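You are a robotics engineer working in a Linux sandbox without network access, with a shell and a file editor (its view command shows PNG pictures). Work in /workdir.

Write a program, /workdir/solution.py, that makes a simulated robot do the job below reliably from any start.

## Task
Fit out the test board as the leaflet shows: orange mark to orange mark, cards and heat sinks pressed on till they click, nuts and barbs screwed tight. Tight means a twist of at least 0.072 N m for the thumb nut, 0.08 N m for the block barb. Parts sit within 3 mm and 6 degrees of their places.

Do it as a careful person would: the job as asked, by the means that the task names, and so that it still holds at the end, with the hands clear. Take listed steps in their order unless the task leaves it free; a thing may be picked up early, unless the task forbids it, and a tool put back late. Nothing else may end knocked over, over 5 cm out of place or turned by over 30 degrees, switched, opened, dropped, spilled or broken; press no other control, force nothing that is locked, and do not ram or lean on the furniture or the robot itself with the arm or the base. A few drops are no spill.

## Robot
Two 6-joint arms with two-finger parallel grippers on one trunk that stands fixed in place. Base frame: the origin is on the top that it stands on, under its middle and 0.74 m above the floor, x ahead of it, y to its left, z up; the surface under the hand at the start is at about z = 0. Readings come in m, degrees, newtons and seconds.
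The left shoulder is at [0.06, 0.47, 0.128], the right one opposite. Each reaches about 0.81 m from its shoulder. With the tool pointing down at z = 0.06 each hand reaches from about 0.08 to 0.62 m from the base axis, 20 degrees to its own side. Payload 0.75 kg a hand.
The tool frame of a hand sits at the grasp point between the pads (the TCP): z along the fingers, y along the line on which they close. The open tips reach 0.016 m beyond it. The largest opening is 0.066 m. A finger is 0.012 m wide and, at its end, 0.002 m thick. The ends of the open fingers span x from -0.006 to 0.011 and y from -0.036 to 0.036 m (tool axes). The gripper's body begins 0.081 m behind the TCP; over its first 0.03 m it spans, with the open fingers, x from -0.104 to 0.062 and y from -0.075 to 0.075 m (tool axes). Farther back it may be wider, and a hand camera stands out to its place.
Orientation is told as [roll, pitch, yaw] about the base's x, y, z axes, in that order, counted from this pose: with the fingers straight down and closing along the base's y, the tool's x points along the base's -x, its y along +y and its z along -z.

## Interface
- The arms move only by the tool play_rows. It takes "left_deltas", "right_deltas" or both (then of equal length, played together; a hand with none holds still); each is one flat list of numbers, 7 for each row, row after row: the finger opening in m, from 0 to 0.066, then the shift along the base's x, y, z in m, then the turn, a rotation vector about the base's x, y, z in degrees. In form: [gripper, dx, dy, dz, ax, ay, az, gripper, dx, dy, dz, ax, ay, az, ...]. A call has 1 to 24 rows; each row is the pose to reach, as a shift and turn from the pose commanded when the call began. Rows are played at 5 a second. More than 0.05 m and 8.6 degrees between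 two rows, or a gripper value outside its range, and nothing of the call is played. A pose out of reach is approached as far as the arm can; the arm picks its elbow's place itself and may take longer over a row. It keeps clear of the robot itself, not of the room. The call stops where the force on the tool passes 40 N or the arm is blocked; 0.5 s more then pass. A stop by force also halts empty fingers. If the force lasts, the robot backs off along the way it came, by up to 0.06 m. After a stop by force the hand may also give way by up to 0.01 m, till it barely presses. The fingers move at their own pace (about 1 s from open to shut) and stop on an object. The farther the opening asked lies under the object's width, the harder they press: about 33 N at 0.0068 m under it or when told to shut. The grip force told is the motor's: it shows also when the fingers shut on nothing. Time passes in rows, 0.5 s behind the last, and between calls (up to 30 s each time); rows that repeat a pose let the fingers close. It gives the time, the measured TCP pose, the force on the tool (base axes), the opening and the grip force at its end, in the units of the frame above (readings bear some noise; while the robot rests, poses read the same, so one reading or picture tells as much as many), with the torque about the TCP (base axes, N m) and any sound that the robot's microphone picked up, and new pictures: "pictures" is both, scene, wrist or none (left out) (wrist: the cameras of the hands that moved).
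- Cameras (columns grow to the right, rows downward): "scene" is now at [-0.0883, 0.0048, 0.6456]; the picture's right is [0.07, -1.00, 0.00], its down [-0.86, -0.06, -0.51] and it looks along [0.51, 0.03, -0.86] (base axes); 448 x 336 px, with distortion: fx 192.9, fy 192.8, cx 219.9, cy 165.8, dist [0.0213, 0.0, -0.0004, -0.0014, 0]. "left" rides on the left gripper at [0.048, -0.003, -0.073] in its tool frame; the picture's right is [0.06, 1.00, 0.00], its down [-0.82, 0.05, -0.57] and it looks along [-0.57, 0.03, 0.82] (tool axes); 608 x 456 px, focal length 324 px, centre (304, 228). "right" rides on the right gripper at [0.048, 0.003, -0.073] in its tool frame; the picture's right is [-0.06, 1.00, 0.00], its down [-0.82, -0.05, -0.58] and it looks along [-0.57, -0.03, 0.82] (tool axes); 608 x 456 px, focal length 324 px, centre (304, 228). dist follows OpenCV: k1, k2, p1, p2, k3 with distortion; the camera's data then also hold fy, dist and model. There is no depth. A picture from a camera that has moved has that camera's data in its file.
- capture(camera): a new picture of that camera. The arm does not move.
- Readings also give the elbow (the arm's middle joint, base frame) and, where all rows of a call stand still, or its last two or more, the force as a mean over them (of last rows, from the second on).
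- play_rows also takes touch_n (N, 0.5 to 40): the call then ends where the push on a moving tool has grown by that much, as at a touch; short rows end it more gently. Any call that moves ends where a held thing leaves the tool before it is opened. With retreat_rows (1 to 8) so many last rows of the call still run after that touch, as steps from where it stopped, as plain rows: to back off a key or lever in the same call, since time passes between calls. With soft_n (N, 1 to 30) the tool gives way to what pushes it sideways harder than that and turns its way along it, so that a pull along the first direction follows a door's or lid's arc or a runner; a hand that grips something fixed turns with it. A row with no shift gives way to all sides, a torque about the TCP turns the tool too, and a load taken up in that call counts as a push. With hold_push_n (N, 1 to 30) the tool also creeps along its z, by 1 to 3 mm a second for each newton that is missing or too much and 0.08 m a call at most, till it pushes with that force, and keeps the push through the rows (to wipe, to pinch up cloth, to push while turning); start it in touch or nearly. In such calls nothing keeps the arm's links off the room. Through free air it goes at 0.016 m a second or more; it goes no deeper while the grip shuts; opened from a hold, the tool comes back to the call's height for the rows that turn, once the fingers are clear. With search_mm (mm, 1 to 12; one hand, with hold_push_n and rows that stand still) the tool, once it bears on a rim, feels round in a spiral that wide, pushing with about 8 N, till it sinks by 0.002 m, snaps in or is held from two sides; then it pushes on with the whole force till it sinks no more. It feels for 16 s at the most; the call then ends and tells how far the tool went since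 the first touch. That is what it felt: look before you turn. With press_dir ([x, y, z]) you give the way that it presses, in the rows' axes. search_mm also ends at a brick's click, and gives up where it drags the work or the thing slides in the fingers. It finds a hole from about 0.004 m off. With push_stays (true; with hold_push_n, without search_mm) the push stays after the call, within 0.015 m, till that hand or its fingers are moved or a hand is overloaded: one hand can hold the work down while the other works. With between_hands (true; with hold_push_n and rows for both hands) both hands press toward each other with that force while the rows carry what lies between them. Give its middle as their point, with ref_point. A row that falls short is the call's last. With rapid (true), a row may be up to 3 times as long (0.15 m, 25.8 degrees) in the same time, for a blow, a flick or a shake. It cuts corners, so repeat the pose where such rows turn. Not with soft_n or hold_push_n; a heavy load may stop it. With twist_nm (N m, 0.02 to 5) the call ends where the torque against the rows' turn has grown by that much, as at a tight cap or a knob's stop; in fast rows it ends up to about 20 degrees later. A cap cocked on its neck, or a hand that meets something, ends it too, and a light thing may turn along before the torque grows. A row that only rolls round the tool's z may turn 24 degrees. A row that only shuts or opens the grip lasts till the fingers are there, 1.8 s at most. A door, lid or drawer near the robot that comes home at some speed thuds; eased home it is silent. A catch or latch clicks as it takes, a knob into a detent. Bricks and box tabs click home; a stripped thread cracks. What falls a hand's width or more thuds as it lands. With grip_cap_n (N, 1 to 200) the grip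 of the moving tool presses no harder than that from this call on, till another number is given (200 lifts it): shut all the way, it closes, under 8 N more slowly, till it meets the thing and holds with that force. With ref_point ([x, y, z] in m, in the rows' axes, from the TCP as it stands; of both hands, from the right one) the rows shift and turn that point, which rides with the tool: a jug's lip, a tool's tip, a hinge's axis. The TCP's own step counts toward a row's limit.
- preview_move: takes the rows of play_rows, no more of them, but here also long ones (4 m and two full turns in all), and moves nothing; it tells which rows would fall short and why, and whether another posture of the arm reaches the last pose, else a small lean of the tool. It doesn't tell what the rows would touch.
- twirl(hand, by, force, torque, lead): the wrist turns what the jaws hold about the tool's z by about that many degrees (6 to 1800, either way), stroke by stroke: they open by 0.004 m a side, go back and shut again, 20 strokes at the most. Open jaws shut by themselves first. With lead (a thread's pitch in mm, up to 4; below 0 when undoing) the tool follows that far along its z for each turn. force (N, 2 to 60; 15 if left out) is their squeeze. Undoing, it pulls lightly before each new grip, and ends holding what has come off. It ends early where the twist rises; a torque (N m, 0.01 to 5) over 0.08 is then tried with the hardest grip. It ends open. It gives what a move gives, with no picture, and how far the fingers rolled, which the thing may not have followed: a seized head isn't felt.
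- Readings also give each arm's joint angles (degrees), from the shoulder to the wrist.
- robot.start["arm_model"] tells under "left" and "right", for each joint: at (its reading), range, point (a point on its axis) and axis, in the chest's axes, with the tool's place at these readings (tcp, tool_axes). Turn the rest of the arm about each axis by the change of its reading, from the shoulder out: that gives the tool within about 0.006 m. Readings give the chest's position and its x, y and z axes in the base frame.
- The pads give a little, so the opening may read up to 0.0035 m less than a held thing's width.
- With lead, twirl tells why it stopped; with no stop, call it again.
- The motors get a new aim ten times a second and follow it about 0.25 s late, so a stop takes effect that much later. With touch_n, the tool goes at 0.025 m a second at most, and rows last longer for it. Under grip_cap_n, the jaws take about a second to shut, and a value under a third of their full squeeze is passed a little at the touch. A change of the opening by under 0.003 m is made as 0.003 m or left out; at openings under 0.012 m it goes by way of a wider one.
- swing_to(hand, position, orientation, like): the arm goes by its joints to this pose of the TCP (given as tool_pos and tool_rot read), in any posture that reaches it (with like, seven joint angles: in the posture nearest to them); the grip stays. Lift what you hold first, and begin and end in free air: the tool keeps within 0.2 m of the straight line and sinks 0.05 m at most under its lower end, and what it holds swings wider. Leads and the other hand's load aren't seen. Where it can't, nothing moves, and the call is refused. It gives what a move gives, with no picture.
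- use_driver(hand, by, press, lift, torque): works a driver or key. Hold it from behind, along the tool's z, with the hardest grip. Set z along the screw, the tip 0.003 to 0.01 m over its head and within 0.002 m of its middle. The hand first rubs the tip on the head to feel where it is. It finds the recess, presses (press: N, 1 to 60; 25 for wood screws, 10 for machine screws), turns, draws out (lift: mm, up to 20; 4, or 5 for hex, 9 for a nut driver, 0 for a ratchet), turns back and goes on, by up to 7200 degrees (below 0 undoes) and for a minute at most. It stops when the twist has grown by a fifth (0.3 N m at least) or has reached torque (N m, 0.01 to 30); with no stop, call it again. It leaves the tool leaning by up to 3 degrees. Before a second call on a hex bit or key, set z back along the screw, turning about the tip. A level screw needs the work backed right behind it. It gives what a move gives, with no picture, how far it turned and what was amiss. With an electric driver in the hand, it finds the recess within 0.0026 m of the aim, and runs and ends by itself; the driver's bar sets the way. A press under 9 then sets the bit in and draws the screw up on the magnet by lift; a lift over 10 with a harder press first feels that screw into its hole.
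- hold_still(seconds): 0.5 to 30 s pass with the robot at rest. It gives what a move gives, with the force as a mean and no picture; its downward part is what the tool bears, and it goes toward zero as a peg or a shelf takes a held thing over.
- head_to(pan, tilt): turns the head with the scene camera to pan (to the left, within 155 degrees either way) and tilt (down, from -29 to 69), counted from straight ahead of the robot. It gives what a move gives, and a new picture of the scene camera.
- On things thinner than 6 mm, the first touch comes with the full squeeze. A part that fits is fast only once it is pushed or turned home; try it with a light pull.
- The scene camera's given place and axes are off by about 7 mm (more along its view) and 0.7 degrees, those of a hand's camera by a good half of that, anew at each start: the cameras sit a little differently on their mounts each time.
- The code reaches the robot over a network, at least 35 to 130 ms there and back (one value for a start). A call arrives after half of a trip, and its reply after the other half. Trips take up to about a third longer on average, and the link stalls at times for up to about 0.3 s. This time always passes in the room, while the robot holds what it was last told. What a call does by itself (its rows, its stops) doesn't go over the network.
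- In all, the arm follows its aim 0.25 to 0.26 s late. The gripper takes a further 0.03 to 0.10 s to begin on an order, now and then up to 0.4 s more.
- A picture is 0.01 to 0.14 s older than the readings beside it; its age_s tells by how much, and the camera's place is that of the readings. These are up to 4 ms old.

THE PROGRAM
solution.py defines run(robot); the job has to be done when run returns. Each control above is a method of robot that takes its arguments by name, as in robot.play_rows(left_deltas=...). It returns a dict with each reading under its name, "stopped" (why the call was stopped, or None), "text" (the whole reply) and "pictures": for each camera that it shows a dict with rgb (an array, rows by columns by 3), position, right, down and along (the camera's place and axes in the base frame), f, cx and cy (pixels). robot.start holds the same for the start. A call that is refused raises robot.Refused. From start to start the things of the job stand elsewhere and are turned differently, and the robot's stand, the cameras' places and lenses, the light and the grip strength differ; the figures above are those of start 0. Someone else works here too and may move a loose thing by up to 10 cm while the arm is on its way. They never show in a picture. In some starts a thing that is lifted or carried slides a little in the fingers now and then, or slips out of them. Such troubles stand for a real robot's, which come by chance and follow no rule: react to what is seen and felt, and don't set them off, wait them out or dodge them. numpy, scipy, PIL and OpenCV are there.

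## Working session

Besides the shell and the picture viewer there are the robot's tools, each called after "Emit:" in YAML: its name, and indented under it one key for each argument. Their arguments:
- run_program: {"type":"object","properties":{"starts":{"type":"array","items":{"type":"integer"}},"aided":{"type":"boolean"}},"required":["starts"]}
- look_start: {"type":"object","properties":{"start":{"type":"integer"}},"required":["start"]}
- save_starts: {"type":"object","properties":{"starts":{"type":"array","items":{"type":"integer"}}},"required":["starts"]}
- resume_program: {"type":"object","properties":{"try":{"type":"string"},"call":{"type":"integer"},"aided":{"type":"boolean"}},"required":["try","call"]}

Start 0 reads:
t: 0.0
left_tool_pos: [0.3168, 0.2736, 0.2978]
left_tool_rot: [0.6, 0.6, 0.0]
left_force: [0.1, 0.0, 0.2]
left_ft_torque: [-0.01, -0.04, 0.01]
left_grip_width: 0.066
left_gripper_force: 0.1
left_joint angles: [37.4, -4.9, 0.0, 82.4, 0.0, 103.4, 37.4]
left_elbow: [0.0868, 0.4501, 0.4318]
right_tool_pos: [0.3483, -0.0534, 0.2295]
right_tool_rot: [-0.8, 0.8, 0.3]
right_force: [-0.2, -1.2, -0.2]
right_ft_torque: [0.0, 0.0, -0.02]
right_grip_width: 0.066
right_gripper_force: 0.1
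right_joint angles: [55.2, 36.4, 0.0, 35.2, 0.2, 109.5, 54.9]
right_elbow: [0.189, -0.2841, 0.3341]
chest position: [-0.0002, 0.0, 0.1281]
chest axes: [[1.0, 0.0, 0.0], [0.0, 1.0, 0.0], [0.0, 0.0, 1.0]]
head pan, tilt: [3.8, 59.1]
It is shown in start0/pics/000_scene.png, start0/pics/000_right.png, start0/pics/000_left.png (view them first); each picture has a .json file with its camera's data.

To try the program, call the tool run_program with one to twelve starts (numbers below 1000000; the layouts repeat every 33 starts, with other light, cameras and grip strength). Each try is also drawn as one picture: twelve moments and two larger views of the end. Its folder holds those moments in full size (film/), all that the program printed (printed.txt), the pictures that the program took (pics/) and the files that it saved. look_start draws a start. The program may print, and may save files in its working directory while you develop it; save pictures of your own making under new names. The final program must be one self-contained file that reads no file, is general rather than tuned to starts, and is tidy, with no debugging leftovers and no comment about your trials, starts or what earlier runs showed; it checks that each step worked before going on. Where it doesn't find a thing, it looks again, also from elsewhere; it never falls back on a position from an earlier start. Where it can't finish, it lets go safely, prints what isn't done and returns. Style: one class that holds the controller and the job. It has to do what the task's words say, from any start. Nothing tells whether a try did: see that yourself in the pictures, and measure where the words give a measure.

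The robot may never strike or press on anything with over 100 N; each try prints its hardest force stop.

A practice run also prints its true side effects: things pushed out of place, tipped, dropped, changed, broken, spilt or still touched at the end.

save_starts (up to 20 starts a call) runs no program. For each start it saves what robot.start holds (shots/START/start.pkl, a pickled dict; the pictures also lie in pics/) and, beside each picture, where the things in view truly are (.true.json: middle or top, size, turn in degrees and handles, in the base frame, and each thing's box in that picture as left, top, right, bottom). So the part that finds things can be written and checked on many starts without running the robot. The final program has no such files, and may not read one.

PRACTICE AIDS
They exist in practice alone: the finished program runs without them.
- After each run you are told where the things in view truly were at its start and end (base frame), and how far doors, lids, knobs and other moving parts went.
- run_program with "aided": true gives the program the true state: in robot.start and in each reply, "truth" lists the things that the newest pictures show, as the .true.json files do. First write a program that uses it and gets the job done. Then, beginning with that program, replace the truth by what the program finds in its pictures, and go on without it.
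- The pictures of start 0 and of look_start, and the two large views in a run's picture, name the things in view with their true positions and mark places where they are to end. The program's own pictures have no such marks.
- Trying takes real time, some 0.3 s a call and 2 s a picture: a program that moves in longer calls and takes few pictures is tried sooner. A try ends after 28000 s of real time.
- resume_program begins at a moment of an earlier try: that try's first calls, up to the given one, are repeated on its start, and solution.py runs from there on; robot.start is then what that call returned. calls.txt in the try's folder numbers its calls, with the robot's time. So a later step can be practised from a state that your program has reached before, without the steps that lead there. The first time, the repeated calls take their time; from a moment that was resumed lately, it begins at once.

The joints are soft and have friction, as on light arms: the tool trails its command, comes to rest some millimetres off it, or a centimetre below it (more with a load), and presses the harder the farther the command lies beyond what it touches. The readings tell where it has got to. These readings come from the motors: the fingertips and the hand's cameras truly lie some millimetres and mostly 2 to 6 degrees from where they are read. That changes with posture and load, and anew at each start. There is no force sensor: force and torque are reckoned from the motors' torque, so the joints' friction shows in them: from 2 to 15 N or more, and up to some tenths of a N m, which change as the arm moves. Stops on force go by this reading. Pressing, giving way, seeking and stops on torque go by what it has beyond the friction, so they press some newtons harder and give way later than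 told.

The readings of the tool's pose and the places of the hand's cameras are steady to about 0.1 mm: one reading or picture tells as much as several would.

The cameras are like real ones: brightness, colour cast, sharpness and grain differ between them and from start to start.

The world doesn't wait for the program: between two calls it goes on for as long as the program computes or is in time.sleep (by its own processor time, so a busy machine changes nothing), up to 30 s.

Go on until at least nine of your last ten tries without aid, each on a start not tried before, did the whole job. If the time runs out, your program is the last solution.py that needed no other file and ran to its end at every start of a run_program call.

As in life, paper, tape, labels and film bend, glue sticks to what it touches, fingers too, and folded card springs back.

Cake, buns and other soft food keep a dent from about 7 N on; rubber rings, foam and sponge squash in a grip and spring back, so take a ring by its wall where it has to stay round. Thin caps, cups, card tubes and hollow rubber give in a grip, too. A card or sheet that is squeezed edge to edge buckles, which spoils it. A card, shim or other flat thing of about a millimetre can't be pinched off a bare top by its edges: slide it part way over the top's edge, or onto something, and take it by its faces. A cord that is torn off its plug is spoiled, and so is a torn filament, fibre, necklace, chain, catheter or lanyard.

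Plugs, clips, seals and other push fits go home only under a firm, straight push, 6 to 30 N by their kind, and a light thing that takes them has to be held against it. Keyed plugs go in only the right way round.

```bash
cd /workdir; ls -laR . | head -50; cat start0/pics/*.json; nproc; free -g; python3 -V; python3 -c "import cv2, scipy, numpy; print(cv2.__version__, scipy.__version__, numpy.__version__)"; pip list 2>/dev/null
```

```text
.:
total 16
drwxr-xr-x  4 agent agent 4096 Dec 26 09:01 .
drwxr-xr-x 22 root  root  4096 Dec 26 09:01 ..
drwxr-xr-x  2 agent agent 4096 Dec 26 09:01 pics
drwxr-xr-x  3 agent agent 4096 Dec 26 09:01 start0

./pics:
total 8
drwxr-xr-x 2 agent agent 4096 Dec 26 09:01 .
drwxr-xr-x 4 agent agent 4096 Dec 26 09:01 ..

./start0:
total 12
drwxr-xr-x 3 agent agent 4096 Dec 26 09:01 .
drwxr-xr-x 4 agent agent 4096 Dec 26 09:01 ..
drwxr-xr-x 2 agent agent 4096 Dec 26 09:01 pics

./start0/pics:
total 980
drwxr-xr-x 2 agent agent   4096 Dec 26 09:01 .
drwxr-xr-x 3 agent agent   4096 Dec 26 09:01 ..
-rw-r--r-- 1 agent agent    195 Jan  1  1970 000_left.json
-rw-r--r-- 1 agent agent 366722 Jan  1  1970 000_left.png
-rw-r--r-- 1 agent agent    201 Jan  1  1970 000_right.json
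-rw-r--r-- 1 agent agent 386148 Jan  1  1970 000_right.png
-rw-r--r-- 1 agent agent    274 Jan  1  1970 000_scene.json
-rw-r--r-- 1 agent agent 225079 Jan  1  1970 000_scene.png
{"position": [0.2703, 0.27, 0.3703], "right": [-0.0599, 0.9982, 0.0098], "down": [0.8226, 0.0438, 0.567], "along": [0.5655, 0.0421, -0.8236], "f": 324.2, "cx": 304.0, "cy": 228.0, "age_s": 0.125}{"position": [0.3013, -0.0495, 0.3034], "right": [0.0535, 0.9984, -0.0152], "down": [0.8241, -0.0355, 0.5652], "along": [0.5638, -0.0428, -0.8248], "f": 324.2, "cx": 304.0, "cy": 228.0, "age_s": 0.116}{"position": [-0.0883, 0.0048, 0.6456], "right": [0.0667, -0.9978, 0.0], "down": [-0.8559, -0.0572, -0.514], "along": [0.5128, 0.0343, -0.8578], "f": 192.9, "cx": 219.9, "cy": 165.8, "fy": 192.8, "dist": [0.0213, 0.0, -0.0004, -0.0014, 0], "model": "radial", "age_s": 0.136}2
               total        used        free      shared  buff/cache   available
Mem:               3           0           3           0           0           3
Swap:              0           0           0
Python 3.13.15
4.12.0 1.16.1 2.3.5
```

View /workdir/start0/pics/000_scene.png

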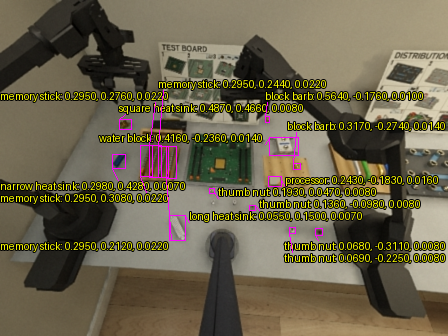

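View /workdir/start0/pics/000_right.png

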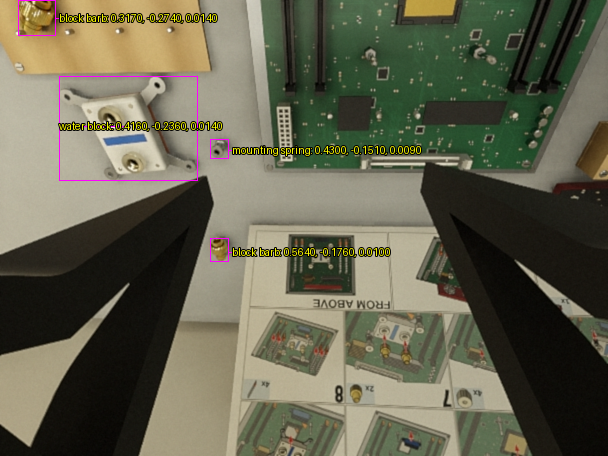

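View /workdir/start0/pics/000_left.png

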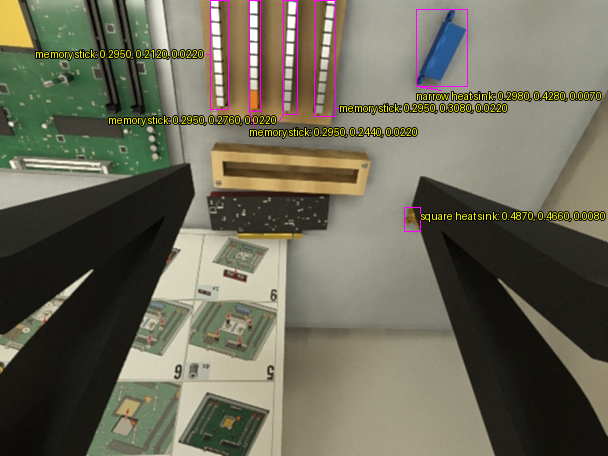

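Emit:
save_starts:
  starts: [0,1,2,3,4,5,6,7,8,9,10,11,12,13,14,15,16,17,18,19]

```text
shots/0: start.pkl, pics/000_scene.true.json, pics/000_right.true.json, pics/000_left.true.json
shots/1: start.pkl, pics/000_scene.true.json, pics/000_right.true.json, pics/000_left.true.json
shots/2: start.pkl, pics/000_scene.true.json, pics/000_right.true.json, pics/000_left.true.json
shots/3: start.pkl, pics/000_scene.true.json, pics/000_right.true.json, pics/000_left.true.json
shots/4: start.pkl, pics/000_scene.true.json, pics/000_right.true.json, pics/000_left.true.json
shots/5: start.pkl, pics/000_scene.true.json, pics/000_right.true.json, pics/000_left.true.json
shots/6: start.pkl, pics/000_scene.true.json, pics/000_right.true.json, pics/000_left.true.json
shots/7: start.pkl, pics/000_scene.true.json, pics/000_right.true.json, pics/000_left.true.json
shots/8: start.pkl, pics/000_scene.true.json, pics/000_right.true.json, pics/000_left.true.json
shots/9: start.pkl, pics/000_scene.true.json, pics/000_right.true.json, pics/000_left.true.json
shots/10: start.pkl, pics/000_scene.true.json, pics/000_right.true.json, pics/000_left.true.json
shots/11: start.pkl, pics/000_scene.true.json, pics/000_right.true.json, pics/000_left.true.json
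shots/12: start.pkl, pics/000_scene.true.json, pics/000_right.true.json, pics/000_left.true.json
shots/13: start.pkl, pics/000_scene.true.json, pics/000_right.true.json, pics/000_left.true.json
shots/14: start.pkl, pics/000_scene.true.json, pics/000_right.true.json, pics/000_left.true.json
shots/15: start.pkl, pics/000_scene.true.json, pics/000_right.true.json, pics/000_left.true.json
shots/16: start.pkl, pics/000_scene.true.json, pics/000_right.true.json, pics/000_left.true.json
shots/17: start.pkl, pics/000_scene.true.json, pics/000_right.true.json, pics/000_left.true.json
shots/18: start.pkl, pics/000_scene.true.json, pics/000_right.true.json, pics/000_left.true.json
shots/19: start.pkl, pics/000_scene.true.json, pics/000_right.true.json, pics/000_left.true.json
```

Emit:
look_start:
  start: 1

```text
t: 0.0
left_tool_pos: [0.3803, 0.2519, 0.231]
left_tool_rot: [0.4, 0.8, -0.1]
left_force: [0.1, 0.0, -0.2]
left_ft_torque: [-0.01, 0.02, 0.0]
left_grip_width: 0.066
left_gripper_force: 0.1
left_joint angles: [34.2, 6.1, 0.0, 81.9, 0.1, 92.9, 34.1]
left_elbow: [0.1351, 0.4191, 0.4201]
right_tool_pos: [0.3435, -0.0824, 0.2295]
right_tool_rot: [-0.8, 0.7, 0.3]
right_force: [-0.6, -0.5, 0.2]
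right_ft_torque: [0.02, 0.01, -0.03]
right_grip_width: 0.066
right_gripper_force: 0.1
right_joint angles: [53.8, 27.2, 0.0, 51.0, 0.1, 102.9, 53.5]
right_elbow: [0.1721, -0.317, 0.368]
chest position: [-0.0, -0.0, 0.128]
chest axes: [[1.0, 0.0004, 0.0], [-0.0004, 1.0, 0.0], [0.0, 0.0, 1.0]]
head pan, tilt: [16.7, 65.2]
pictures: runs/002_start1/pics/000_scene.png, runs/002_start1/pics/000_right.png, runs/002_start1/pics/000_left.png
```

```bash
cd /workdir; ls -R shots/0 runs; cat shots/0/pics/000_scene.true.json; echo; cat shots/0/pics/000_right.true.json; echo; python3 -c "
import pickle
s=pickle.load(open('shots/0/start.pkl','rb'))
for k,v in s.items():
    if k=='pictures':
        for c,p in v.items(): print(c,{a:(b if a!='rgb' else b.shape) for a,b in p.items()})
    else: print(k,':',v)
"
```

```text
runs:
002_start1

runs/002_start1:
pics

runs/002_start1/pics:
000_left.json
000_left.png
000_right.json
000_right.png
000_scene.json
000_scene.png

shots/0:
pics
start.pkl

shots/0/pics:
000_left.json
000_left.png
000_left.true.json
000_right.json
000_right.png
000_right.true.json
000_scene.json
000_scene.png
000_scene.true.json
{"time_s": 0.0, "things": [{"name": "processor", "centre": [0.243, -0.183, 0.016], "size": [0.038, 0.045, 0.004], "yaw": 0.0, "tilt": 0, "foot_top_z": [0.014, 0.018], "box": [268, 176, 281, 186]}, {"name": "water block", "centre": [0.416, -0.236, 0.014], "size": [0.094, 0.102, 0.028], "yaw": -174.0, "tilt": 0, "foot_top_z": [0.0, 0.028], "box": [269, 137, 298, 155]}, {"name": "mounting spring", "centre": [0.43, -0.151, 0.009], "size": [0.012, 0.012, 0.018], "yaw": -143.0, "tilt": 0, "foot_top_z": [0.0, 0.018]}, {"name": "narrow heat sink", "centre": [0.298, 0.428, 0.007], "size": [0.069, 0.014, 0.02], "yaw": 167.0, "tilt": 90, "foot_top_z":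 [0.0, 0.014], "box": [112, 154, 125, 168]}, {"name": "long heat sink", "centre": [0.055, 0.15, 0.007], "size": [0.091, 0.022, 0.013], "yaw": 35.0, "tilt": 0, "foot_top_z": [0.0, 0.013], "box": [169, 215, 185, 240]}, {"name": "square heat sink", "centre": [0.487, 0.466, 0.008], "size": [0.053, 0.032, 0.015], "yaw": -48.0, "tilt": 0, "foot_top_z": [0.0, 0.015], "box": [119, 119, 131, 129]}, {"name": "thumb nut", "centre": [0.193, 0.047, 0.008], "size": [0.018, 0.018, 0.016], "yaw": 87.0, "tilt": 90, "foot_top_z": [-0.003, 0.02], "box": [209, 188, 214, 193]}, {"name": "thumb nut", "centre": [0.136, -0.098, 0.008], "size": [0.018, 0.018, 0.016], "yaw": 3.0, "tilt": 0, "foot_top_z": [0.0, 0.016], "box": [249, 205, 255, 210]}, {"name": "thumb nut", "centre": [0.068, -0.311, 0.008], "size": [0.018, 0.018, 0.016], "yaw": -9.0, "tilt": 0, "foot_top_z": [0.0, 0.016], "box": [315, 228, 322, 235]}, {"name": "thumb nut", "centre": [0.069, -0.225, 0.008], "size": [0.018, 0.018, 0.016], "yaw": 89.0, "tilt": 0, "foot_top_z": [0.0, 0.016], "box": [289, 227, 295, 233]}, {"name": "block barb", "centre": [0.317, -0.274, 0.014], "size": [0.02, 0.02, 0.029], "yaw": -47.0, "tilt": 90, "foot_top_z": [0.004, 0.024], "box": [293, 163, 300, 169]}, {"name": "block barb", "centre": [0.564, -0.176, 0.01], "size": [0.02, 0.02, 0.029], "yaw": 1.0, "tilt": 90, "foot_top_z": [0.0, 0.02], "box": [265, 116, 269, 122]}, {"name": "memory stick", "centre": [0.295, 0.308, 0.022], "size": [0.007, 0.133, 0.036], "yaw": -90.0, "tilt": 0, "foot_top_z": [0.004, 0.04], "box": [140, 145, 152, 176]}, {"name": "memory stick", "centre": [0.295, 0.276, 0.022], "size": [0.007, 0.133, 0.036], "yaw": -90.0, "tilt": 0, "foot_top_z": [0.004, 0.04], "box": [149, 145, 161, 177]}, {"name": "memory stick", "centre": [0.295, 0.244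, 0.022], "size": [0.007, 0.133, 0.036], "yaw": 90.0, "tilt": 0, "foot_top_z": [0.004, 0.04], "box": [158, 146, 168, 177]}, {"name": "memory stick", "centre": [0.295, 0.212, 0.022], "size": [0.007, 0.133, 0.036], "yaw": -90.0, "tilt": 0, "foot_top_z": [0.004, 0.04], "box": [166, 146, 176, 178]}]}
{"time_s": 0.0, "things": [{"name": "processor", "centre": [0.243, -0.183, 0.016], "size": [0.038, 0.045, 0.004], "yaw": 0.0, "tilt": 0, "foot_top_z": [0.014, 0.018]}, {"name": "water block", "centre": [0.416, -0.236, 0.014], "size": [0.094, 0.102, 0.028], "yaw": -174.0, "tilt": 0, "foot_top_z": [0.0, 0.028], "box": [59, 76, 197, 180]}, {"name": "mounting spring", "centre": [0.43, -0.151, 0.009], "size": [0.012, 0.012, 0.018], "yaw": -143.0, "tilt": 0, "foot_top_z": [0.0, 0.018], "box": [210, 139, 228, 158]}, {"name": "narrow heat sink", "centre": [0.298, 0.428, 0.007], "size": [0.069, 0.014, 0.02], "yaw": 167.0, "tilt": 90, "foot_top_z": [0.0, 0.014]}, {"name": "long heat sink", "centre": [0.055, 0.15, 0.007], "size": [0.091, 0.022, 0.013], "yaw": 35.0, "tilt": 0, "foot_top_z": [0.0, 0.013]}, {"name": "square heat sink", "centre": [0.487, 0.466, 0.008], "size": [0.053, 0.032, 0.015], "yaw": -48.0, "tilt": 0, "foot_top_z": [0.0, 0.015]}, {"name": "thumb nut", "centre": [0.193, 0.047, 0.008], "size": [0.018, 0.018, 0.016], "yaw": 87.0, "tilt": 90, "foot_top_z": [-0.003, 0.02]}, {"name": "thumb nut", "centre": [0.136, -0.098, 0.008], "size": [0.018, 0.018, 0.016], "yaw": 3.0, "tilt": 0, "foot_top_z": [0.0, 0.016]}, {"name": "thumb nut", "centre": [0.068, -0.311, 0.008], "size": [0.018, 0.018, 0.016], "yaw": -9.0, "tilt": 0, "foot_top_z": [0.0, 0.016]}, {"name": "thumb nut", "centre": [0.069, -0.225, 0.008], "size": [0.018, 0.018, 0.016], "yaw": 89.0, "tilt": 0, "foot_top_z": [0.0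, 0.016]}, {"name": "block barb", "centre": [0.317, -0.274, 0.014], "size": [0.02, 0.02, 0.029], "yaw": -47.0, "tilt": 90, "foot_top_z": [0.004, 0.024], "box": [18, 0, 55, 35]}, {"name": "block barb", "centre": [0.564, -0.176, 0.01], "size": [0.02, 0.02, 0.029], "yaw": 1.0, "tilt": 90, "foot_top_z": [0.0, 0.02], "box": [210, 238, 228, 261]}, {"name": "memory stick", "centre": [0.295, 0.308, 0.022], "size": [0.007, 0.133, 0.036], "yaw": -90.0, "tilt": 0, "foot_top_z": [0.004, 0.04]}, {"name": "memory stick", "centre": [0.295, 0.276, 0.022], "size": [0.007, 0.133, 0.036], "yaw": -90.0, "tilt": 0, "foot_top_z": [0.004, 0.04]}, {"name": "memory stick", "centre": [0.295, 0.244, 0.022], "size": [0.007, 0.133, 0.036], "yaw": 90.0, "tilt": 0, "foot_top_z": [0.004, 0.04]}, {"name": "memory stick", "centre": [0.295, 0.212, 0.022], "size": [0.007, 0.133, 0.036], "yaw": -90.0, "tilt": 0, "foot_top_z": [0.004, 0.04]}]}
stopped : None
text : t: 0.0
left_tool_pos: [0.3168, 0.2736, 0.2978]
left_tool_rot: [0.6, 0.6, 0.0]
left_force: [0.1, 0.0, 0.2]
left_ft_torque: [-0.01, -0.04, 0.01]
left_grip_width: 0.066
left_gripper_force: 0.1
left_joint angles: [37.4, -4.9, 0.0, 82.4, 0.0, 103.4, 37.4]
left_elbow: [0.0868, 0.4501, 0.4318]
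right_tool_pos: [0.3483, -0.0534, 0.2295]
right_tool_rot: [-0.8, 0.8, 0.3]
right_force: [-0.2, -1.2, -0.2]
right_ft_torque: [0.0, 0.0, -0.02]
right_grip_width: 0.066
right_gripper_force: 0.1
right_joint angles: [55.2, 36.4, 0.0, 35.2, 0.2, 109.5, 54.9]
right_elbow: [0.189, -0.2841, 0.3341]
chest position: [-0.0002, 0.0, 0.1281]
chest axes: [[1.0, 0.0, 0.0], [0.0, 1.0, 0.0], [0.0, 0.0, 1.0]]
head pan, tilt: [3.8, 59.1]
t : 0.0
left_tool_pos : [0.3168, 0.2736, 0.2978]
left_tool_rot : [0.6, 0.6, 0.0]
left_force : [0.1, 0.0, 0.2]
left_ft_torque : [-0.01, -0.04, 0.01]
left_grip_width : 0.066
left_gripper_force : 0.1
left_joint angles : [37.4, -4.9, 0.0, 82.4, 0.0, 103.4, 37.4]
left_elbow : [0.0868, 0.4501, 0.4318]
right_tool_pos : [0.3483, -0.0534, 0.2295]
right_tool_rot : [-0.8, 0.8, 0.3]
right_force : [-0.2, -1.2, -0.2]
right_ft_torque : [0.0, 0.0, -0.02]
right_grip_width : 0.066
right_gripper_force : 0.1
right_joint angles : [55.2, 36.4, 0.0, 35.2, 0.2, 109.5, 54.9]
right_elbow : [0.189, -0.2841, 0.3341]
chest position : [-0.0002, 0.0, 0.1281]
chest axes : [[1.0, 0.0, 0.0], [0.0, 1.0, 0.0], [0.0, 0.0, 1.0]]
head pan, tilt : [3.8, 59.1]
scene {'position': array([-0.0883,  0.0048,  0.6456]), 'right': array([ 0.0667, -0.9978,  0.    ]), 'down': array([-0.8559, -0.0572, -0.514 ]), 'along': array([ 0.5128,  0.0343, -0.8578]), 'f': 192.9, 'cx': 219.9, 'cy': 165.8, 'fy': 192.8, 'dist': array([ 0.0213,  0.    , -0.0004, -0.0014,  0.    ]), 'model': 'radial', 'age_s': 0.136, 'rgb': (336, 448, 3)}
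right {'position': array([ 0.3013, -0.0495,  0.3034]), 'right': array([ 0.0535,  0.9984, -0.0152]), 'down': array([ 0.8241, -0.0355,  0.5652]), 'along': array([ 0.5638, -0.0428, -0.8248]), 'f': 324.2, 'cx': 304.0, 'cy': 228.0, 'age_s': 0.116, 'rgb': (456, 608, 3)}
left {'position': array([0.2703, 0.27  , 0.3703]), 'right': array([-0.0599,  0.9982,  0.0098]), 'down': array([0.8226, 0.0438, 0.567 ]), 'along': array([ 0.5655,  0.0421, -0.8236]), 'f': 324.2, 'cx': 304.0, 'cy': 228.0, 'age_s': 0.125, 'rgb': (456, 608, 3)}
arm_model : {'left': {'at': [37.44, -4.94, 0.0, 82.36, -0.04, 103.45, 37.35], 'range': [[-175.0, 175.0], [-104.0, 70.0], [0.0, 0.0], [2.0, 178.0], [-175.0, 175.0], [-105.0, 126.0], [-175.0, 175.0]], 'point': [[0.06, 0.47, -0.048], [0.06, 0.47, 0.0], [0.06, 0.47, 0.0], [0.0866, 0.4496, 0.304], [0.2416, 0.331, 0.3476], [0.3191, 0.2716, 0.3694], [0.3178, 0.2726, 0.2647]], 'axis': [[0.0, 0.0, -1.0], [0.608, 0.794, 0.0], [0.0, 0.0, 0.0], [0.608, 0.794, 0.0], [-0.7749, 0.5933, -0.2179], [0.6078, 0.7941, 0.0006], [0.0116, -0.0097, 0.9999]], 'slides': [False, False, False, False, False, False, False], 'tcp': [0.3168, 0.2736, 0.1697], 'tool_axes': [[-0.9999, 0.0006, 0.0108], [0.0007, 1.0, 0.0097], [-0.0108, 0.0097, -0.9999]]}, 'right': {'at': [55.24, 36.36, 0.0, 35.22, 0.22, 109.54, 54.94], 'range': [[-175.0, 175.0], [-104.0, 70.0], [0.0, 0.0], [2.0, 178.0], [-175.0, 175.0], [-105.0, 126.0], [-175.0, 175.0]], 'point': [[0.06, -0.47, -0.048], [0.06, -0.47, 0.0], [0.06, -0.47, 0.0], [0.1888, -0.2845, 0.2063], [0.297, -0.1286, 0.2695], [0.3511, -0.0507, 0.3011], [0.3496, -0.0521, 0.1964]], 'axis': [[0.0, 0.0, 1.0], [-0.8215, 0.5702, 0.0], [0.0, 0.0, 0.0], [-0.8215, 0.5702, 0.0], [0.541, 0.7794, 0.316], [-0.8222, 0.5692, 0.0037], [-0.0141, -0.0139, -0.9998]], 'slides': [False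, False, False, False, False, False, False], 'tcp': [0.3483, -0.0534, 0.1014], 'tool_axes': [[-0.9999, -0.0055, 0.0134], [-0.0057, 0.9999, -0.0139], [-0.0133, -0.0139, -0.9998]]}}
```

View /workdir/runs/002_start1/pics/000_scene.png

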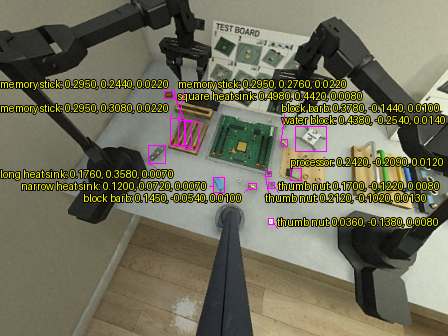

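```bash
cd /workdir; mkdir -p v; python3 -c "
import pickle, cv2, numpy as np
for n in range(0,4):
    s=pickle.load(open(f'shots/{n}/start.pkl','rb'))
    im=s['pictures']['scene']['rgb']
    cv2.imwrite(f'v/sc{n}.png',cv2.resize(im[:,:,::-1],None,fx=3,fy=3,interpolation=cv2.INTER_CUBIC))
"
```

```text
(no output)
```

View /workdir/v/sc0.png

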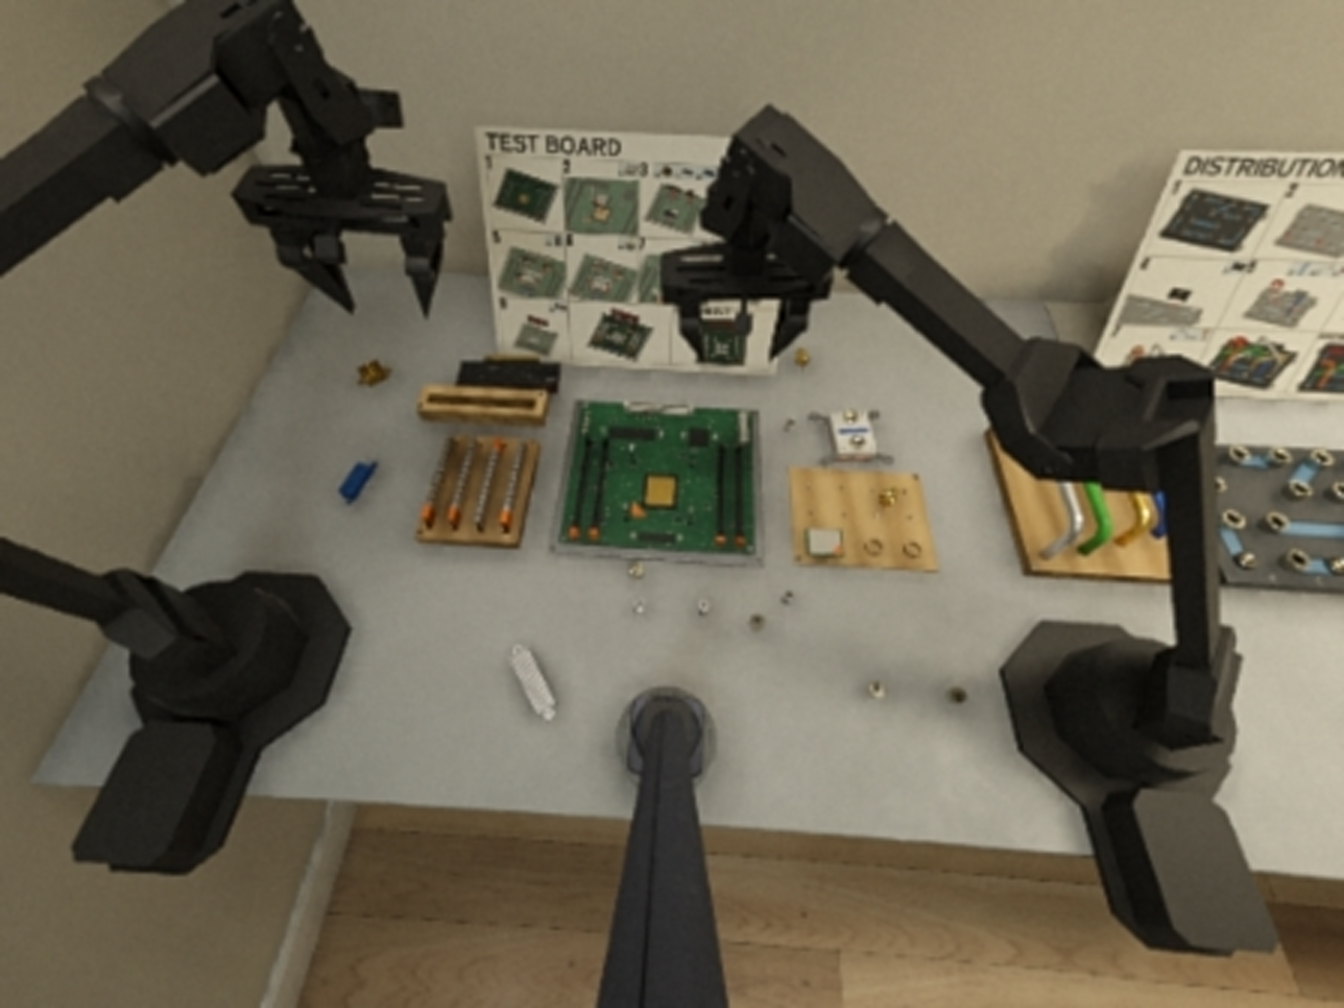

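View /workdir/v/sc2.png

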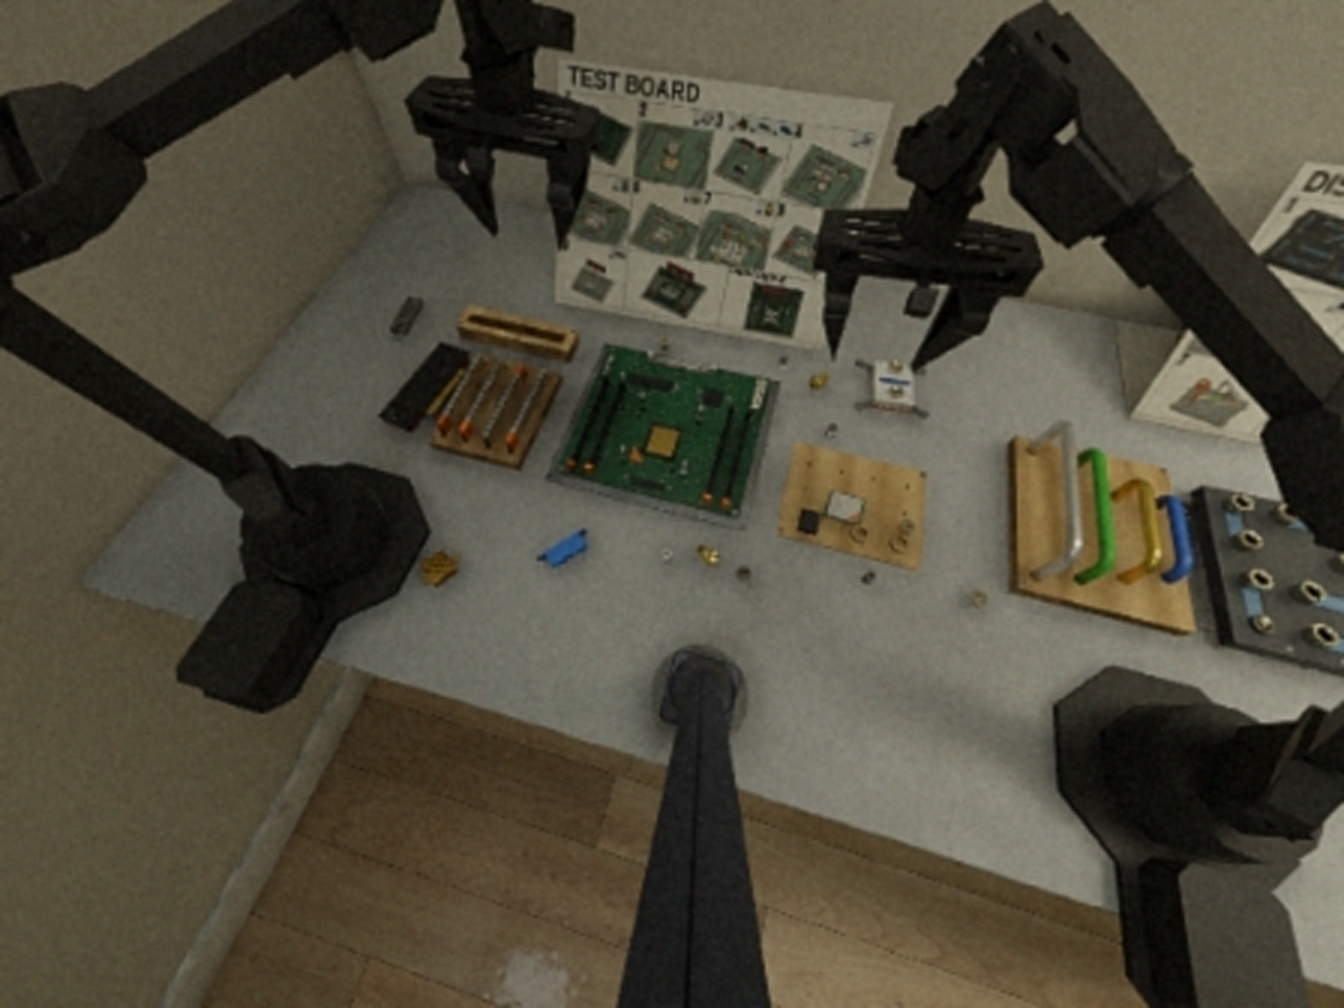

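Emit:
save_starts:
  starts: [20,21,22,23,24,25,26,27,28,29,30,31,32,33,34]

```text
shots/20: start.pkl, pics/000_scene.true.json, pics/000_right.true.json, pics/000_left.true.json
shots/21: start.pkl, pics/000_scene.true.json, pics/000_right.true.json, pics/000_left.true.json
shots/22: start.pkl, pics/000_scene.true.json, pics/000_right.true.json, pics/000_left.true.json
shots/23: start.pkl, pics/000_scene.true.json, pics/000_right.true.json, pics/000_left.true.json
shots/24: start.pkl, pics/000_scene.true.json, pics/000_right.true.json, pics/000_left.true.json
shots/25: start.pkl, pics/000_scene.true.json, pics/000_right.true.json, pics/000_left.true.json
shots/26: start.pkl, pics/000_scene.true.json, pics/000_right.true.json, pics/000_left.true.json
shots/27: start.pkl, pics/000_scene.true.json, pics/000_right.true.json, pics/000_left.true.json
shots/28: start.pkl, pics/000_scene.true.json, pics/000_right.true.json, pics/000_left.true.json
shots/29: start.pkl, pics/000_scene.true.json, pics/000_right.true.json, pics/000_left.true.json
shots/30: start.pkl, pics/000_scene.true.json, pics/000_right.true.json, pics/000_left.true.json
shots/31: start.pkl, pics/000_scene.true.json, pics/000_right.true.json, pics/000_left.true.json
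shots/32: start.pkl, pics/000_scene.true.json, pics/000_right.true.json, pics/000_left.true.json
shots/33: start.pkl, pics/000_scene.true.json, pics/000_right.true.json, pics/000_left.true.json
shots/34: start.pkl, pics/000_scene.true.json, pics/000_right.true.json, pics/000_left.true.json
```

```bash
cd /workdir; python3 -c "
import json,collections
d=collections.defaultdict(list)
keys=set()
for n in range(35):
    t=json.load(open(f'shots/{n}/pics/000_scene.true.json'))
    for th in t['things']:
        keys|=set(th.keys())
        d[th['name']].append((n,th))
print(keys)
for k,v in d.items():
    print(k,len(v),v[0][1]['size'])
    if k in('memory stick','thumb nut','mounting spring','block barb'): continue
    for n,th in v: print('  ',n,th['centre'],th['yaw'],th['tilt'],th['foot_top_z'])
"
```

```text
{'tilt', 'size', 'foot_top_z', 'yaw', 'name', 'box', 'centre'}
processor 35 [0.038, 0.045, 0.004]
   0 [0.243, -0.183, 0.016] 0.0 0 [0.014, 0.018]
   1 [0.242, -0.209, 0.012] 0.0 16 [0.004, 0.021]
   2 [0.274, -0.123, 0.013] -5.0 13 [0.004, 0.021]
   3 [0.237, -0.187, 0.011] 2.0 11 [0.004, 0.017]
   4 [0.281, -0.18, 0.014] -18.0 18 [0.004, 0.024]
   5 [0.303, -0.239, 0.01] -19.0 11 [0.004, 0.016]
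   6 [0.297, -0.196, 0.01] 21.0 13 [0.004, 0.017]
   7 [0.233, -0.205, 0.011] 3.0 13 [0.004, 0.019]
   8 [0.194, -0.166, 0.015] 7.0 4 [0.01, 0.019]
   9 [0.273, -0.235, 0.011] 5.0 12 [0.004, 0.018]
   10 [0.242, -0.125, 0.016] -1.0 0 [0.014, 0.018]
   11 [0.259, -0.206, 0.013] 28.0 18 [0.004, 0.022]
   12 [0.243, -0.224, 0.01] 13.0 11 [0.004, 0.017]
   13 [0.242, -0.232, 0.012] 15.0 14 [0.004, 0.019]
   14 [0.322, -0.175, 0.011] -6.0 16 [0.004, 0.019]
   15 [0.285, -0.183, 0.011] 4.0 13 [0.004, 0.018]
   16 [0.307, -0.233, 0.006] -16.0 0 [0.004, 0.008]
   17 [0.253, -0.229, 0.011] -17.0 12 [0.004, 0.018]
   18 [0.317, -0.145, 0.01] -8.0 12 [0.004, 0.016]
   19 [0.323, -0.191, 0.012] -11.0 14 [0.004, 0.02]
   20 [0.244, -0.208, 0.013] 3.0 16 [0.004, 0.021]
   21 [0.32, -0.206, 0.011] 6.0 16 [0.004, 0.018]
   22 [0.255, -0.178, 0.011] -14.0 11 [0.004, 0.017]
   23 [0.289, -0.031, 0.01] -2.0 11 [0.004, 0.017]
   24 [0.265, -0.137, 0.01] -18.0 10 [0.004, 0.016]
   25 [0.243, -0.083, 0.016] 0.0 0 [0.014, 0.018]
   26 [0.241, 0.005, 0.016] -4.0 0 [0.014, 0.018]
   27 [0.231, -0.256, 0.011] 5.0 16 [0.004, 0.018]
   28 [0.192, -0.271, 0.01] -8.0 10 [0.004, 0.016]
   29 [0.253, -0.167, 0.01] -5.0 13 [0.004, 0.017]
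   30 [0.193, -0.233, 0.016] 0.0 0 [0.014, 0.018]
   31 [0.244, -0.229, 0.012] -5.0 15 [0.004, 0.02]
   32 [0.243, -0.183, 0.016] 0.0 0 [0.014, 0.018]
   33 [0.243, -0.183, 0.016] 0.0 0 [0.014, 0.018]
   34 [0.241, -0.209, 0.012] -1.0 16 [0.004, 0.021]
water block 35 [0.094, 0.102, 0.028]
   0 [0.416, -0.236, 0.014] -174.0 0 [0.0, 0.028]
   1 [0.438, -0.254, 0.014] 152.0 0 [0.0, 0.028]
   2 [0.489, -0.163, 0.014] -174.0 0 [0.0, 0.028]
   3 [0.48, -0.287, 0.014] 85.0 0 [0.0, 0.028]
   4 [0.457, -0.202, 0.014] 100.0 0 [0.0, 0.028]
   5 [0.531, -0.348, 0.014] 150.0 0 [0.0, 0.028]
   6 [0.491, -0.27, 0.014] -70.0 0 [0.0, 0.028]
   7 [0.377, -0.214, 0.014] 63.0 0 [0.0, 0.028]
   8 [0.472, -0.218, 0.014] 105.0 0 [0.0, 0.028]
   9 [0.39, -0.275, 0.014] -84.0 0 [0.0, 0.028]
   10 [0.445, -0.131, 0.014] 30.0 0 [0.0, 0.028]
   11 [0.422, -0.192, 0.014] 84.0 0 [0.0, 0.028]
   12 [0.446, -0.198, 0.014] -73.0 0 [0.0, 0.028]
   13 [0.433, -0.231, 0.014] -82.0 0 [0.0, 0.028]
   14 [0.425, -0.262, 0.014] 109.0 0 [0.0, 0.028]
   15 [0.574, -0.283, 0.014] 154.0 0 [0.0, 0.028]
   16 [0.467, -0.262, 0.014] -177.0 0 [0.0, 0.028]
   17 [0.533, -0.29, 0.014] 152.0 0 [0.0, 0.028]
   18 [0.417, -0.149, 0.014] 172.0 0 [0.0, 0.028]
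   19 [0.523, -0.303, 0.014] -17.0 0 [0.0, 0.028]
   20 [0.495, -0.258, 0.014] -91.0 0 [0.0, 0.028]
   21 [0.465, -0.265, 0.014] -103.0 0 [0.0, 0.028]
   22 [0.443, -0.166, 0.014] 83.0 0 [0.0, 0.028]
   23 [0.485, -0.074, 0.014] -4.0 0 [0.0, 0.028]
   24 [0.408, -0.217, 0.014] -85.0 0 [0.0, 0.028]
   25 [0.545, -0.178, 0.014] 173.0 0 [0.0, 0.028]
   26 [0.452, -0.041, 0.014] -88.0 0 [0.0, 0.028]
   27 [0.396, -0.303, 0.014] -77.0 0 [0.0, 0.028]
   28 [0.041, -0.174, 0.014] 151.0 0 [0.0, 0.028]
   29 [0.393, -0.213, 0.014] -93.0 0 [0.0, 0.028]
   30 [0.392, -0.206, 0.014] 167.0 0 [0.0, 0.028]
   31 [0.403, -0.25, 0.014] -168.0 0 [0.0, 0.028]
   32 [0.433, -0.181, 0.014] -142.0 0 [0.0, 0.028]
   33 [0.416, -0.236, 0.014] -174.0 0 [0.0, 0.028]
   34 [0.438, -0.254, 0.014] 152.0 0 [0.0, 0.028]
mounting spring 84 [0.012, 0.012, 0.018]
narrow heat sink 35 [0.069, 0.014, 0.02]
   0 [0.298, 0.428, 0.007] 167.0 90 [0.0, 0.014]
   1 [0.12, 0.072, 0.007] 43.0 90 [0.0, 0.014]
   2 [0.123, 0.197, 0.007] -39.0 90 [0.0, 0.014]
   3 [0.078, 0.125, 0.007] -176.0 90 [0.0, 0.014]
   4 [0.245, 0.508, 0.007] 52.0 90 [0.0, 0.014]
   5 [0.084, 0.248, 0.007] -48.0 90 [0.0, 0.014]
   6 [0.106, 0.108, 0.007] 174.0 90 [0.0, 0.014]
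   7 [0.113, 0.265, 0.007] -97.0 90 [0.0, 0.014]
   8 [0.099, 0.143, 0.007] -33.0 90 [0.0, 0.014]
   9 [0.07, 0.312, 0.007] -176.0 90 [0.0, 0.014]
   10 [0.091, 0.084, 0.007] -89.0 90 [0.0, 0.014]
   11 [0.094, 0.26, 0.007] 45.0 90 [0.0, 0.014]
   12 [0.215, 0.524, 0.007] -95.0 90 [0.0, 0.014]
   13 [0.303, 0.423, 0.007] -81.0 90 [0.0, 0.014]
   14 [0.144, 0.284, 0.007] -166.0 90 [0.0, 0.014]
   15 [0.196, 0.416, 0.007] 100.0 90 [0.0, 0.014]
   16 [0.263, 0.418, 0.007] 165.0 90 [0.0, 0.014]
   17 [0.189, 0.384, 0.007] 25.0 90 [0.0, 0.014]
   18 [0.33, 0.562, 0.007] 115.0 90 [0.0, 0.014]
   19 [0.34, 0.442, 0.007] -171.0 90 [0.0, 0.014]
   20 [0.221, 0.44, 0.007] 67.0 90 [0.0, 0.014]
   21 [0.398, 0.51, 0.007] -48.0 90 [0.0, 0.014]
   22 [0.588, 0.338, 0.007] 73.0 90 [0.0, 0.014]
   23 [0.134, 0.584, 0.007] -52.0 90 [0.0, 0.014]
   24 [0.34, 0.494, 0.007] -113.0 90 [0.0, 0.014]
   25 [0.388, 0.507, 0.007] 40.0 90 [0.0, 0.014]
   26 [0.587, 0.491, 0.007] 58.0 90 [0.0, 0.014]
   27 [0.087, 0.339, 0.007] -151.0 90 [0.0, 0.014]
   28 [0.469, 0.324, 0.007] -21.0 90 [0.0, 0.014]
   29 [0.038, 0.121, 0.007] 104.0 90 [0.0, 0.014]
   30 [0.226, 0.344, 0.007] 162.0 90 [0.0, 0.014]
   31 [0.024, 0.343, 0.007] -13.0 90 [0.0, 0.014]
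   32 [0.159, 0.31, 0.007] -36.0 90 [0.0, 0.014]
   33 [0.298, 0.428, 0.007] 167.0 90 [0.0, 0.014]
   34 [0.12, 0.072, 0.007] 43.0 90 [0.0, 0.014]
long heat sink 35 [0.091, 0.022, 0.013]
   0 [0.055, 0.15, 0.007] 35.0 0 [0.0, 0.013]
   1 [0.176, 0.358, 0.007] 162.0 0 [0.0, 0.013]
   2 [0.421, 0.568, 0.007] 4.0 0 [0.0, 0.013]
   3 [0.037, 0.264, 0.007] -130.0 0 [0.0, 0.013]
   4 [0.348, 0.469, 0.007] 133.0 0 [0.0, 0.013]
   5 [0.075, 0.126, 0.007] -60.0 0 [0.0, 0.013]
   6 [0.296, 0.443, 0.007] 3.0 0 [0.0, 0.013]
   7 [0.036, 0.261, 0.007] -38.0 0 [0.0, 0.013]
   8 [0.351, 0.531, 0.007] 28.0 0 [0.0, 0.013]
   9 [0.285, 0.404, 0.007] 105.0 0 [0.0, 0.013]
   10 [0.296, 0.553, 0.007] 40.0 0 [0.0, 0.013]
   11 [0.252, 0.416, 0.007] -129.0 0 [0.0, 0.013]
   12 [0.403, 0.428, 0.007] 29.0 0 [0.0, 0.013]
   13 [0.491, 0.154, 0.007] -94.0 0 [0.0, 0.013]
   14 [0.527, 0.44, 0.007] -132.0 0 [0.0, 0.013]
   15 [0.516, 0.465, 0.007] 6.0 0 [0.0, 0.013]
   16 [0.477, 0.443, 0.007] -100.0 0 [0.0, 0.013]
   17 [0.093, 0.149, 0.007] 62.0 0 [0.0, 0.013]
   18 [0.622, 0.355, 0.007] 133.0 0 [0.0, 0.013]
   19 [0.217, 0.514, 0.007] -176.0 0 [0.0, 0.013]
   20 [0.096, 0.309, 0.007] 11.0 0 [0.0, 0.013]
   21 [0.503, 0.337, 0.007] 79.0 0 [0.0, 0.013]
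   22 [0.217, 0.417, 0.007] -169.0 0 [0.0, 0.013]
   23 [0.347, 0.582, 0.007] 34.0 0 [0.0, 0.013]
   24 [0.485, 0.434, 0.007] -31.0 0 [0.0, 0.013]
   25 [0.138, 0.283, 0.007] 105.0 0 [0.0, 0.013]
   26 [0.394, 0.656, 0.007] 109.0 0 [0.0, 0.013]
   27 [0.292, 0.364, 0.007] -121.0 0 [0.0, 0.013]
   28 [0.504, 0.225, 0.007] -163.0 0 [0.0, 0.013]
   29 [0.234, 0.516, 0.007] 126.0 0 [0.0, 0.013]
   30 [0.429, 0.41, 0.007] -147.0 0 [0.0, 0.013]
   31 [0.109, 0.164, 0.007] -111.0 0 [0.0, 0.013]
   32 [0.288, 0.457, 0.007] -144.0 0 [0.0, 0.013]
   33 [0.055, 0.15, 0.007] 35.0 0 [0.0, 0.013]
   34 [0.176, 0.358, 0.007] 162.0 0 [0.0, 0.013]
square heat sink 35 [0.053, 0.032, 0.015]
   0 [0.487, 0.466, 0.008] -48.0 0 [0.0, 0.015]
   1 [0.498, 0.442, 0.008] -74.0 0 [0.0, 0.015]
   2 [0.06, 0.333, 0.008] -31.0 0 [0.0, 0.015]
   3 [0.478, 0.309, 0.008] -157.0 0 [0.0, 0.015]
   4 [0.105, 0.261, 0.008] -66.0 0 [0.0, 0.015]
   5 [0.51, 0.285, 0.008] -3.0 0 [0.0, 0.015]
   6 [0.539, 0.319, 0.008] -149.0 0 [0.0, 0.015]
   7 [0.315, 0.372, 0.008] 62.0 0 [0.0, 0.015]
   8 [0.467, 0.354, 0.008] 167.0 0 [0.0, 0.015]
   9 [0.21, 0.417, 0.008] -102.0 0 [0.0, 0.015]
   10 [0.515, 0.362, 0.008] -132.0 0 [0.0, 0.015]
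   11 [0.475, 0.453, 0.008] 3.0 0 [0.0, 0.015]
   12 [0.282, 0.385, 0.008] 8.0 0 [0.0, 0.015]
   13 [0.028, 0.234, 0.008] -46.0 0 [0.0, 0.015]
   14 [0.353, 0.469, 0.008] 99.0 0 [0.0, 0.015]
   15 [0.117, 0.322, 0.008] -38.0 0 [0.0, 0.015]
   16 [0.082, 0.202, 0.008] 1.0 0 [0.0, 0.015]
   17 [0.165, 0.163, 0.008] -69.0 0 [0.0, 0.015]
   18 [0.038, 0.19, 0.008] -22.0 0 [0.0, 0.015]
   19 [0.162, 0.232, 0.008] -22.0 0 [0.0, 0.015]
   20 [0.313, 0.433, 0.008] 51.0 0 [0.0, 0.015]
   21 [0.101, 0.168, 0.008] 91.0 0 [0.0, 0.015]
   22 [0.102, 0.239, 0.008] 49.0 0 [0.0, 0.015]
   23 [0.137, 0.274, 0.008] 78.0 0 [0.0, 0.015]
   24 [0.433, 0.255, 0.008] 6.0 0 [0.0, 0.015]
   25 [0.497, 0.492, 0.008] -36.0 0 [0.0, 0.015]
   26 [0.131, 0.596, 0.008] 148.0 0 [0.0, 0.015]
   27 [0.439, 0.271, 0.008] 30.0 0 [0.0, 0.015]
   28 [0.084, 0.308, 0.008] -141.0 0 [0.0, 0.015]
   29 [0.479, 0.513, 0.008] -146.0 0 [0.0, 0.015]
   30 [0.485, 0.276, 0.008] -68.0 0 [0.0, 0.015]
   31 [0.031, 0.273, 0.008] 145.0 0 [0.0, 0.015]
   32 [0.512, 0.372, 0.008] 116.0 0 [0.0, 0.015]
   33 [0.487, 0.466, 0.008] -48.0 0 [0.0, 0.015]
   34 [0.499, 0.442, 0.008] -74.0 0 [0.0, 0.015]
thumb nut 137 [0.018, 0.018, 0.016]
block barb 70 [0.02, 0.02, 0.029]
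memory stick 88 [0.007, 0.133, 0.036]
graphics card 4 [0.15, 0.017, 0.064]
   4 [0.427, 0.285, 0.036] -90.0 4 [0.003, 0.068]
   11 [0.499, 0.244, 0.008] 68.0 90 [0.0, 0.017]
   23 [0.548, 0.528, 0.008] -126.0 90 [0.0, 0.017]
   26 [0.427, 0.485, 0.036] -90.0 4 [0.003, 0.068]
leaflet 2 [0.42, 0.193, 0.265]
   4 [0.62, 0.091, 0.133] -92.0 0 [0.0, 0.265]
   11 [0.634, 0.044, 0.133] -91.0 0 [0.0, 0.265]
```

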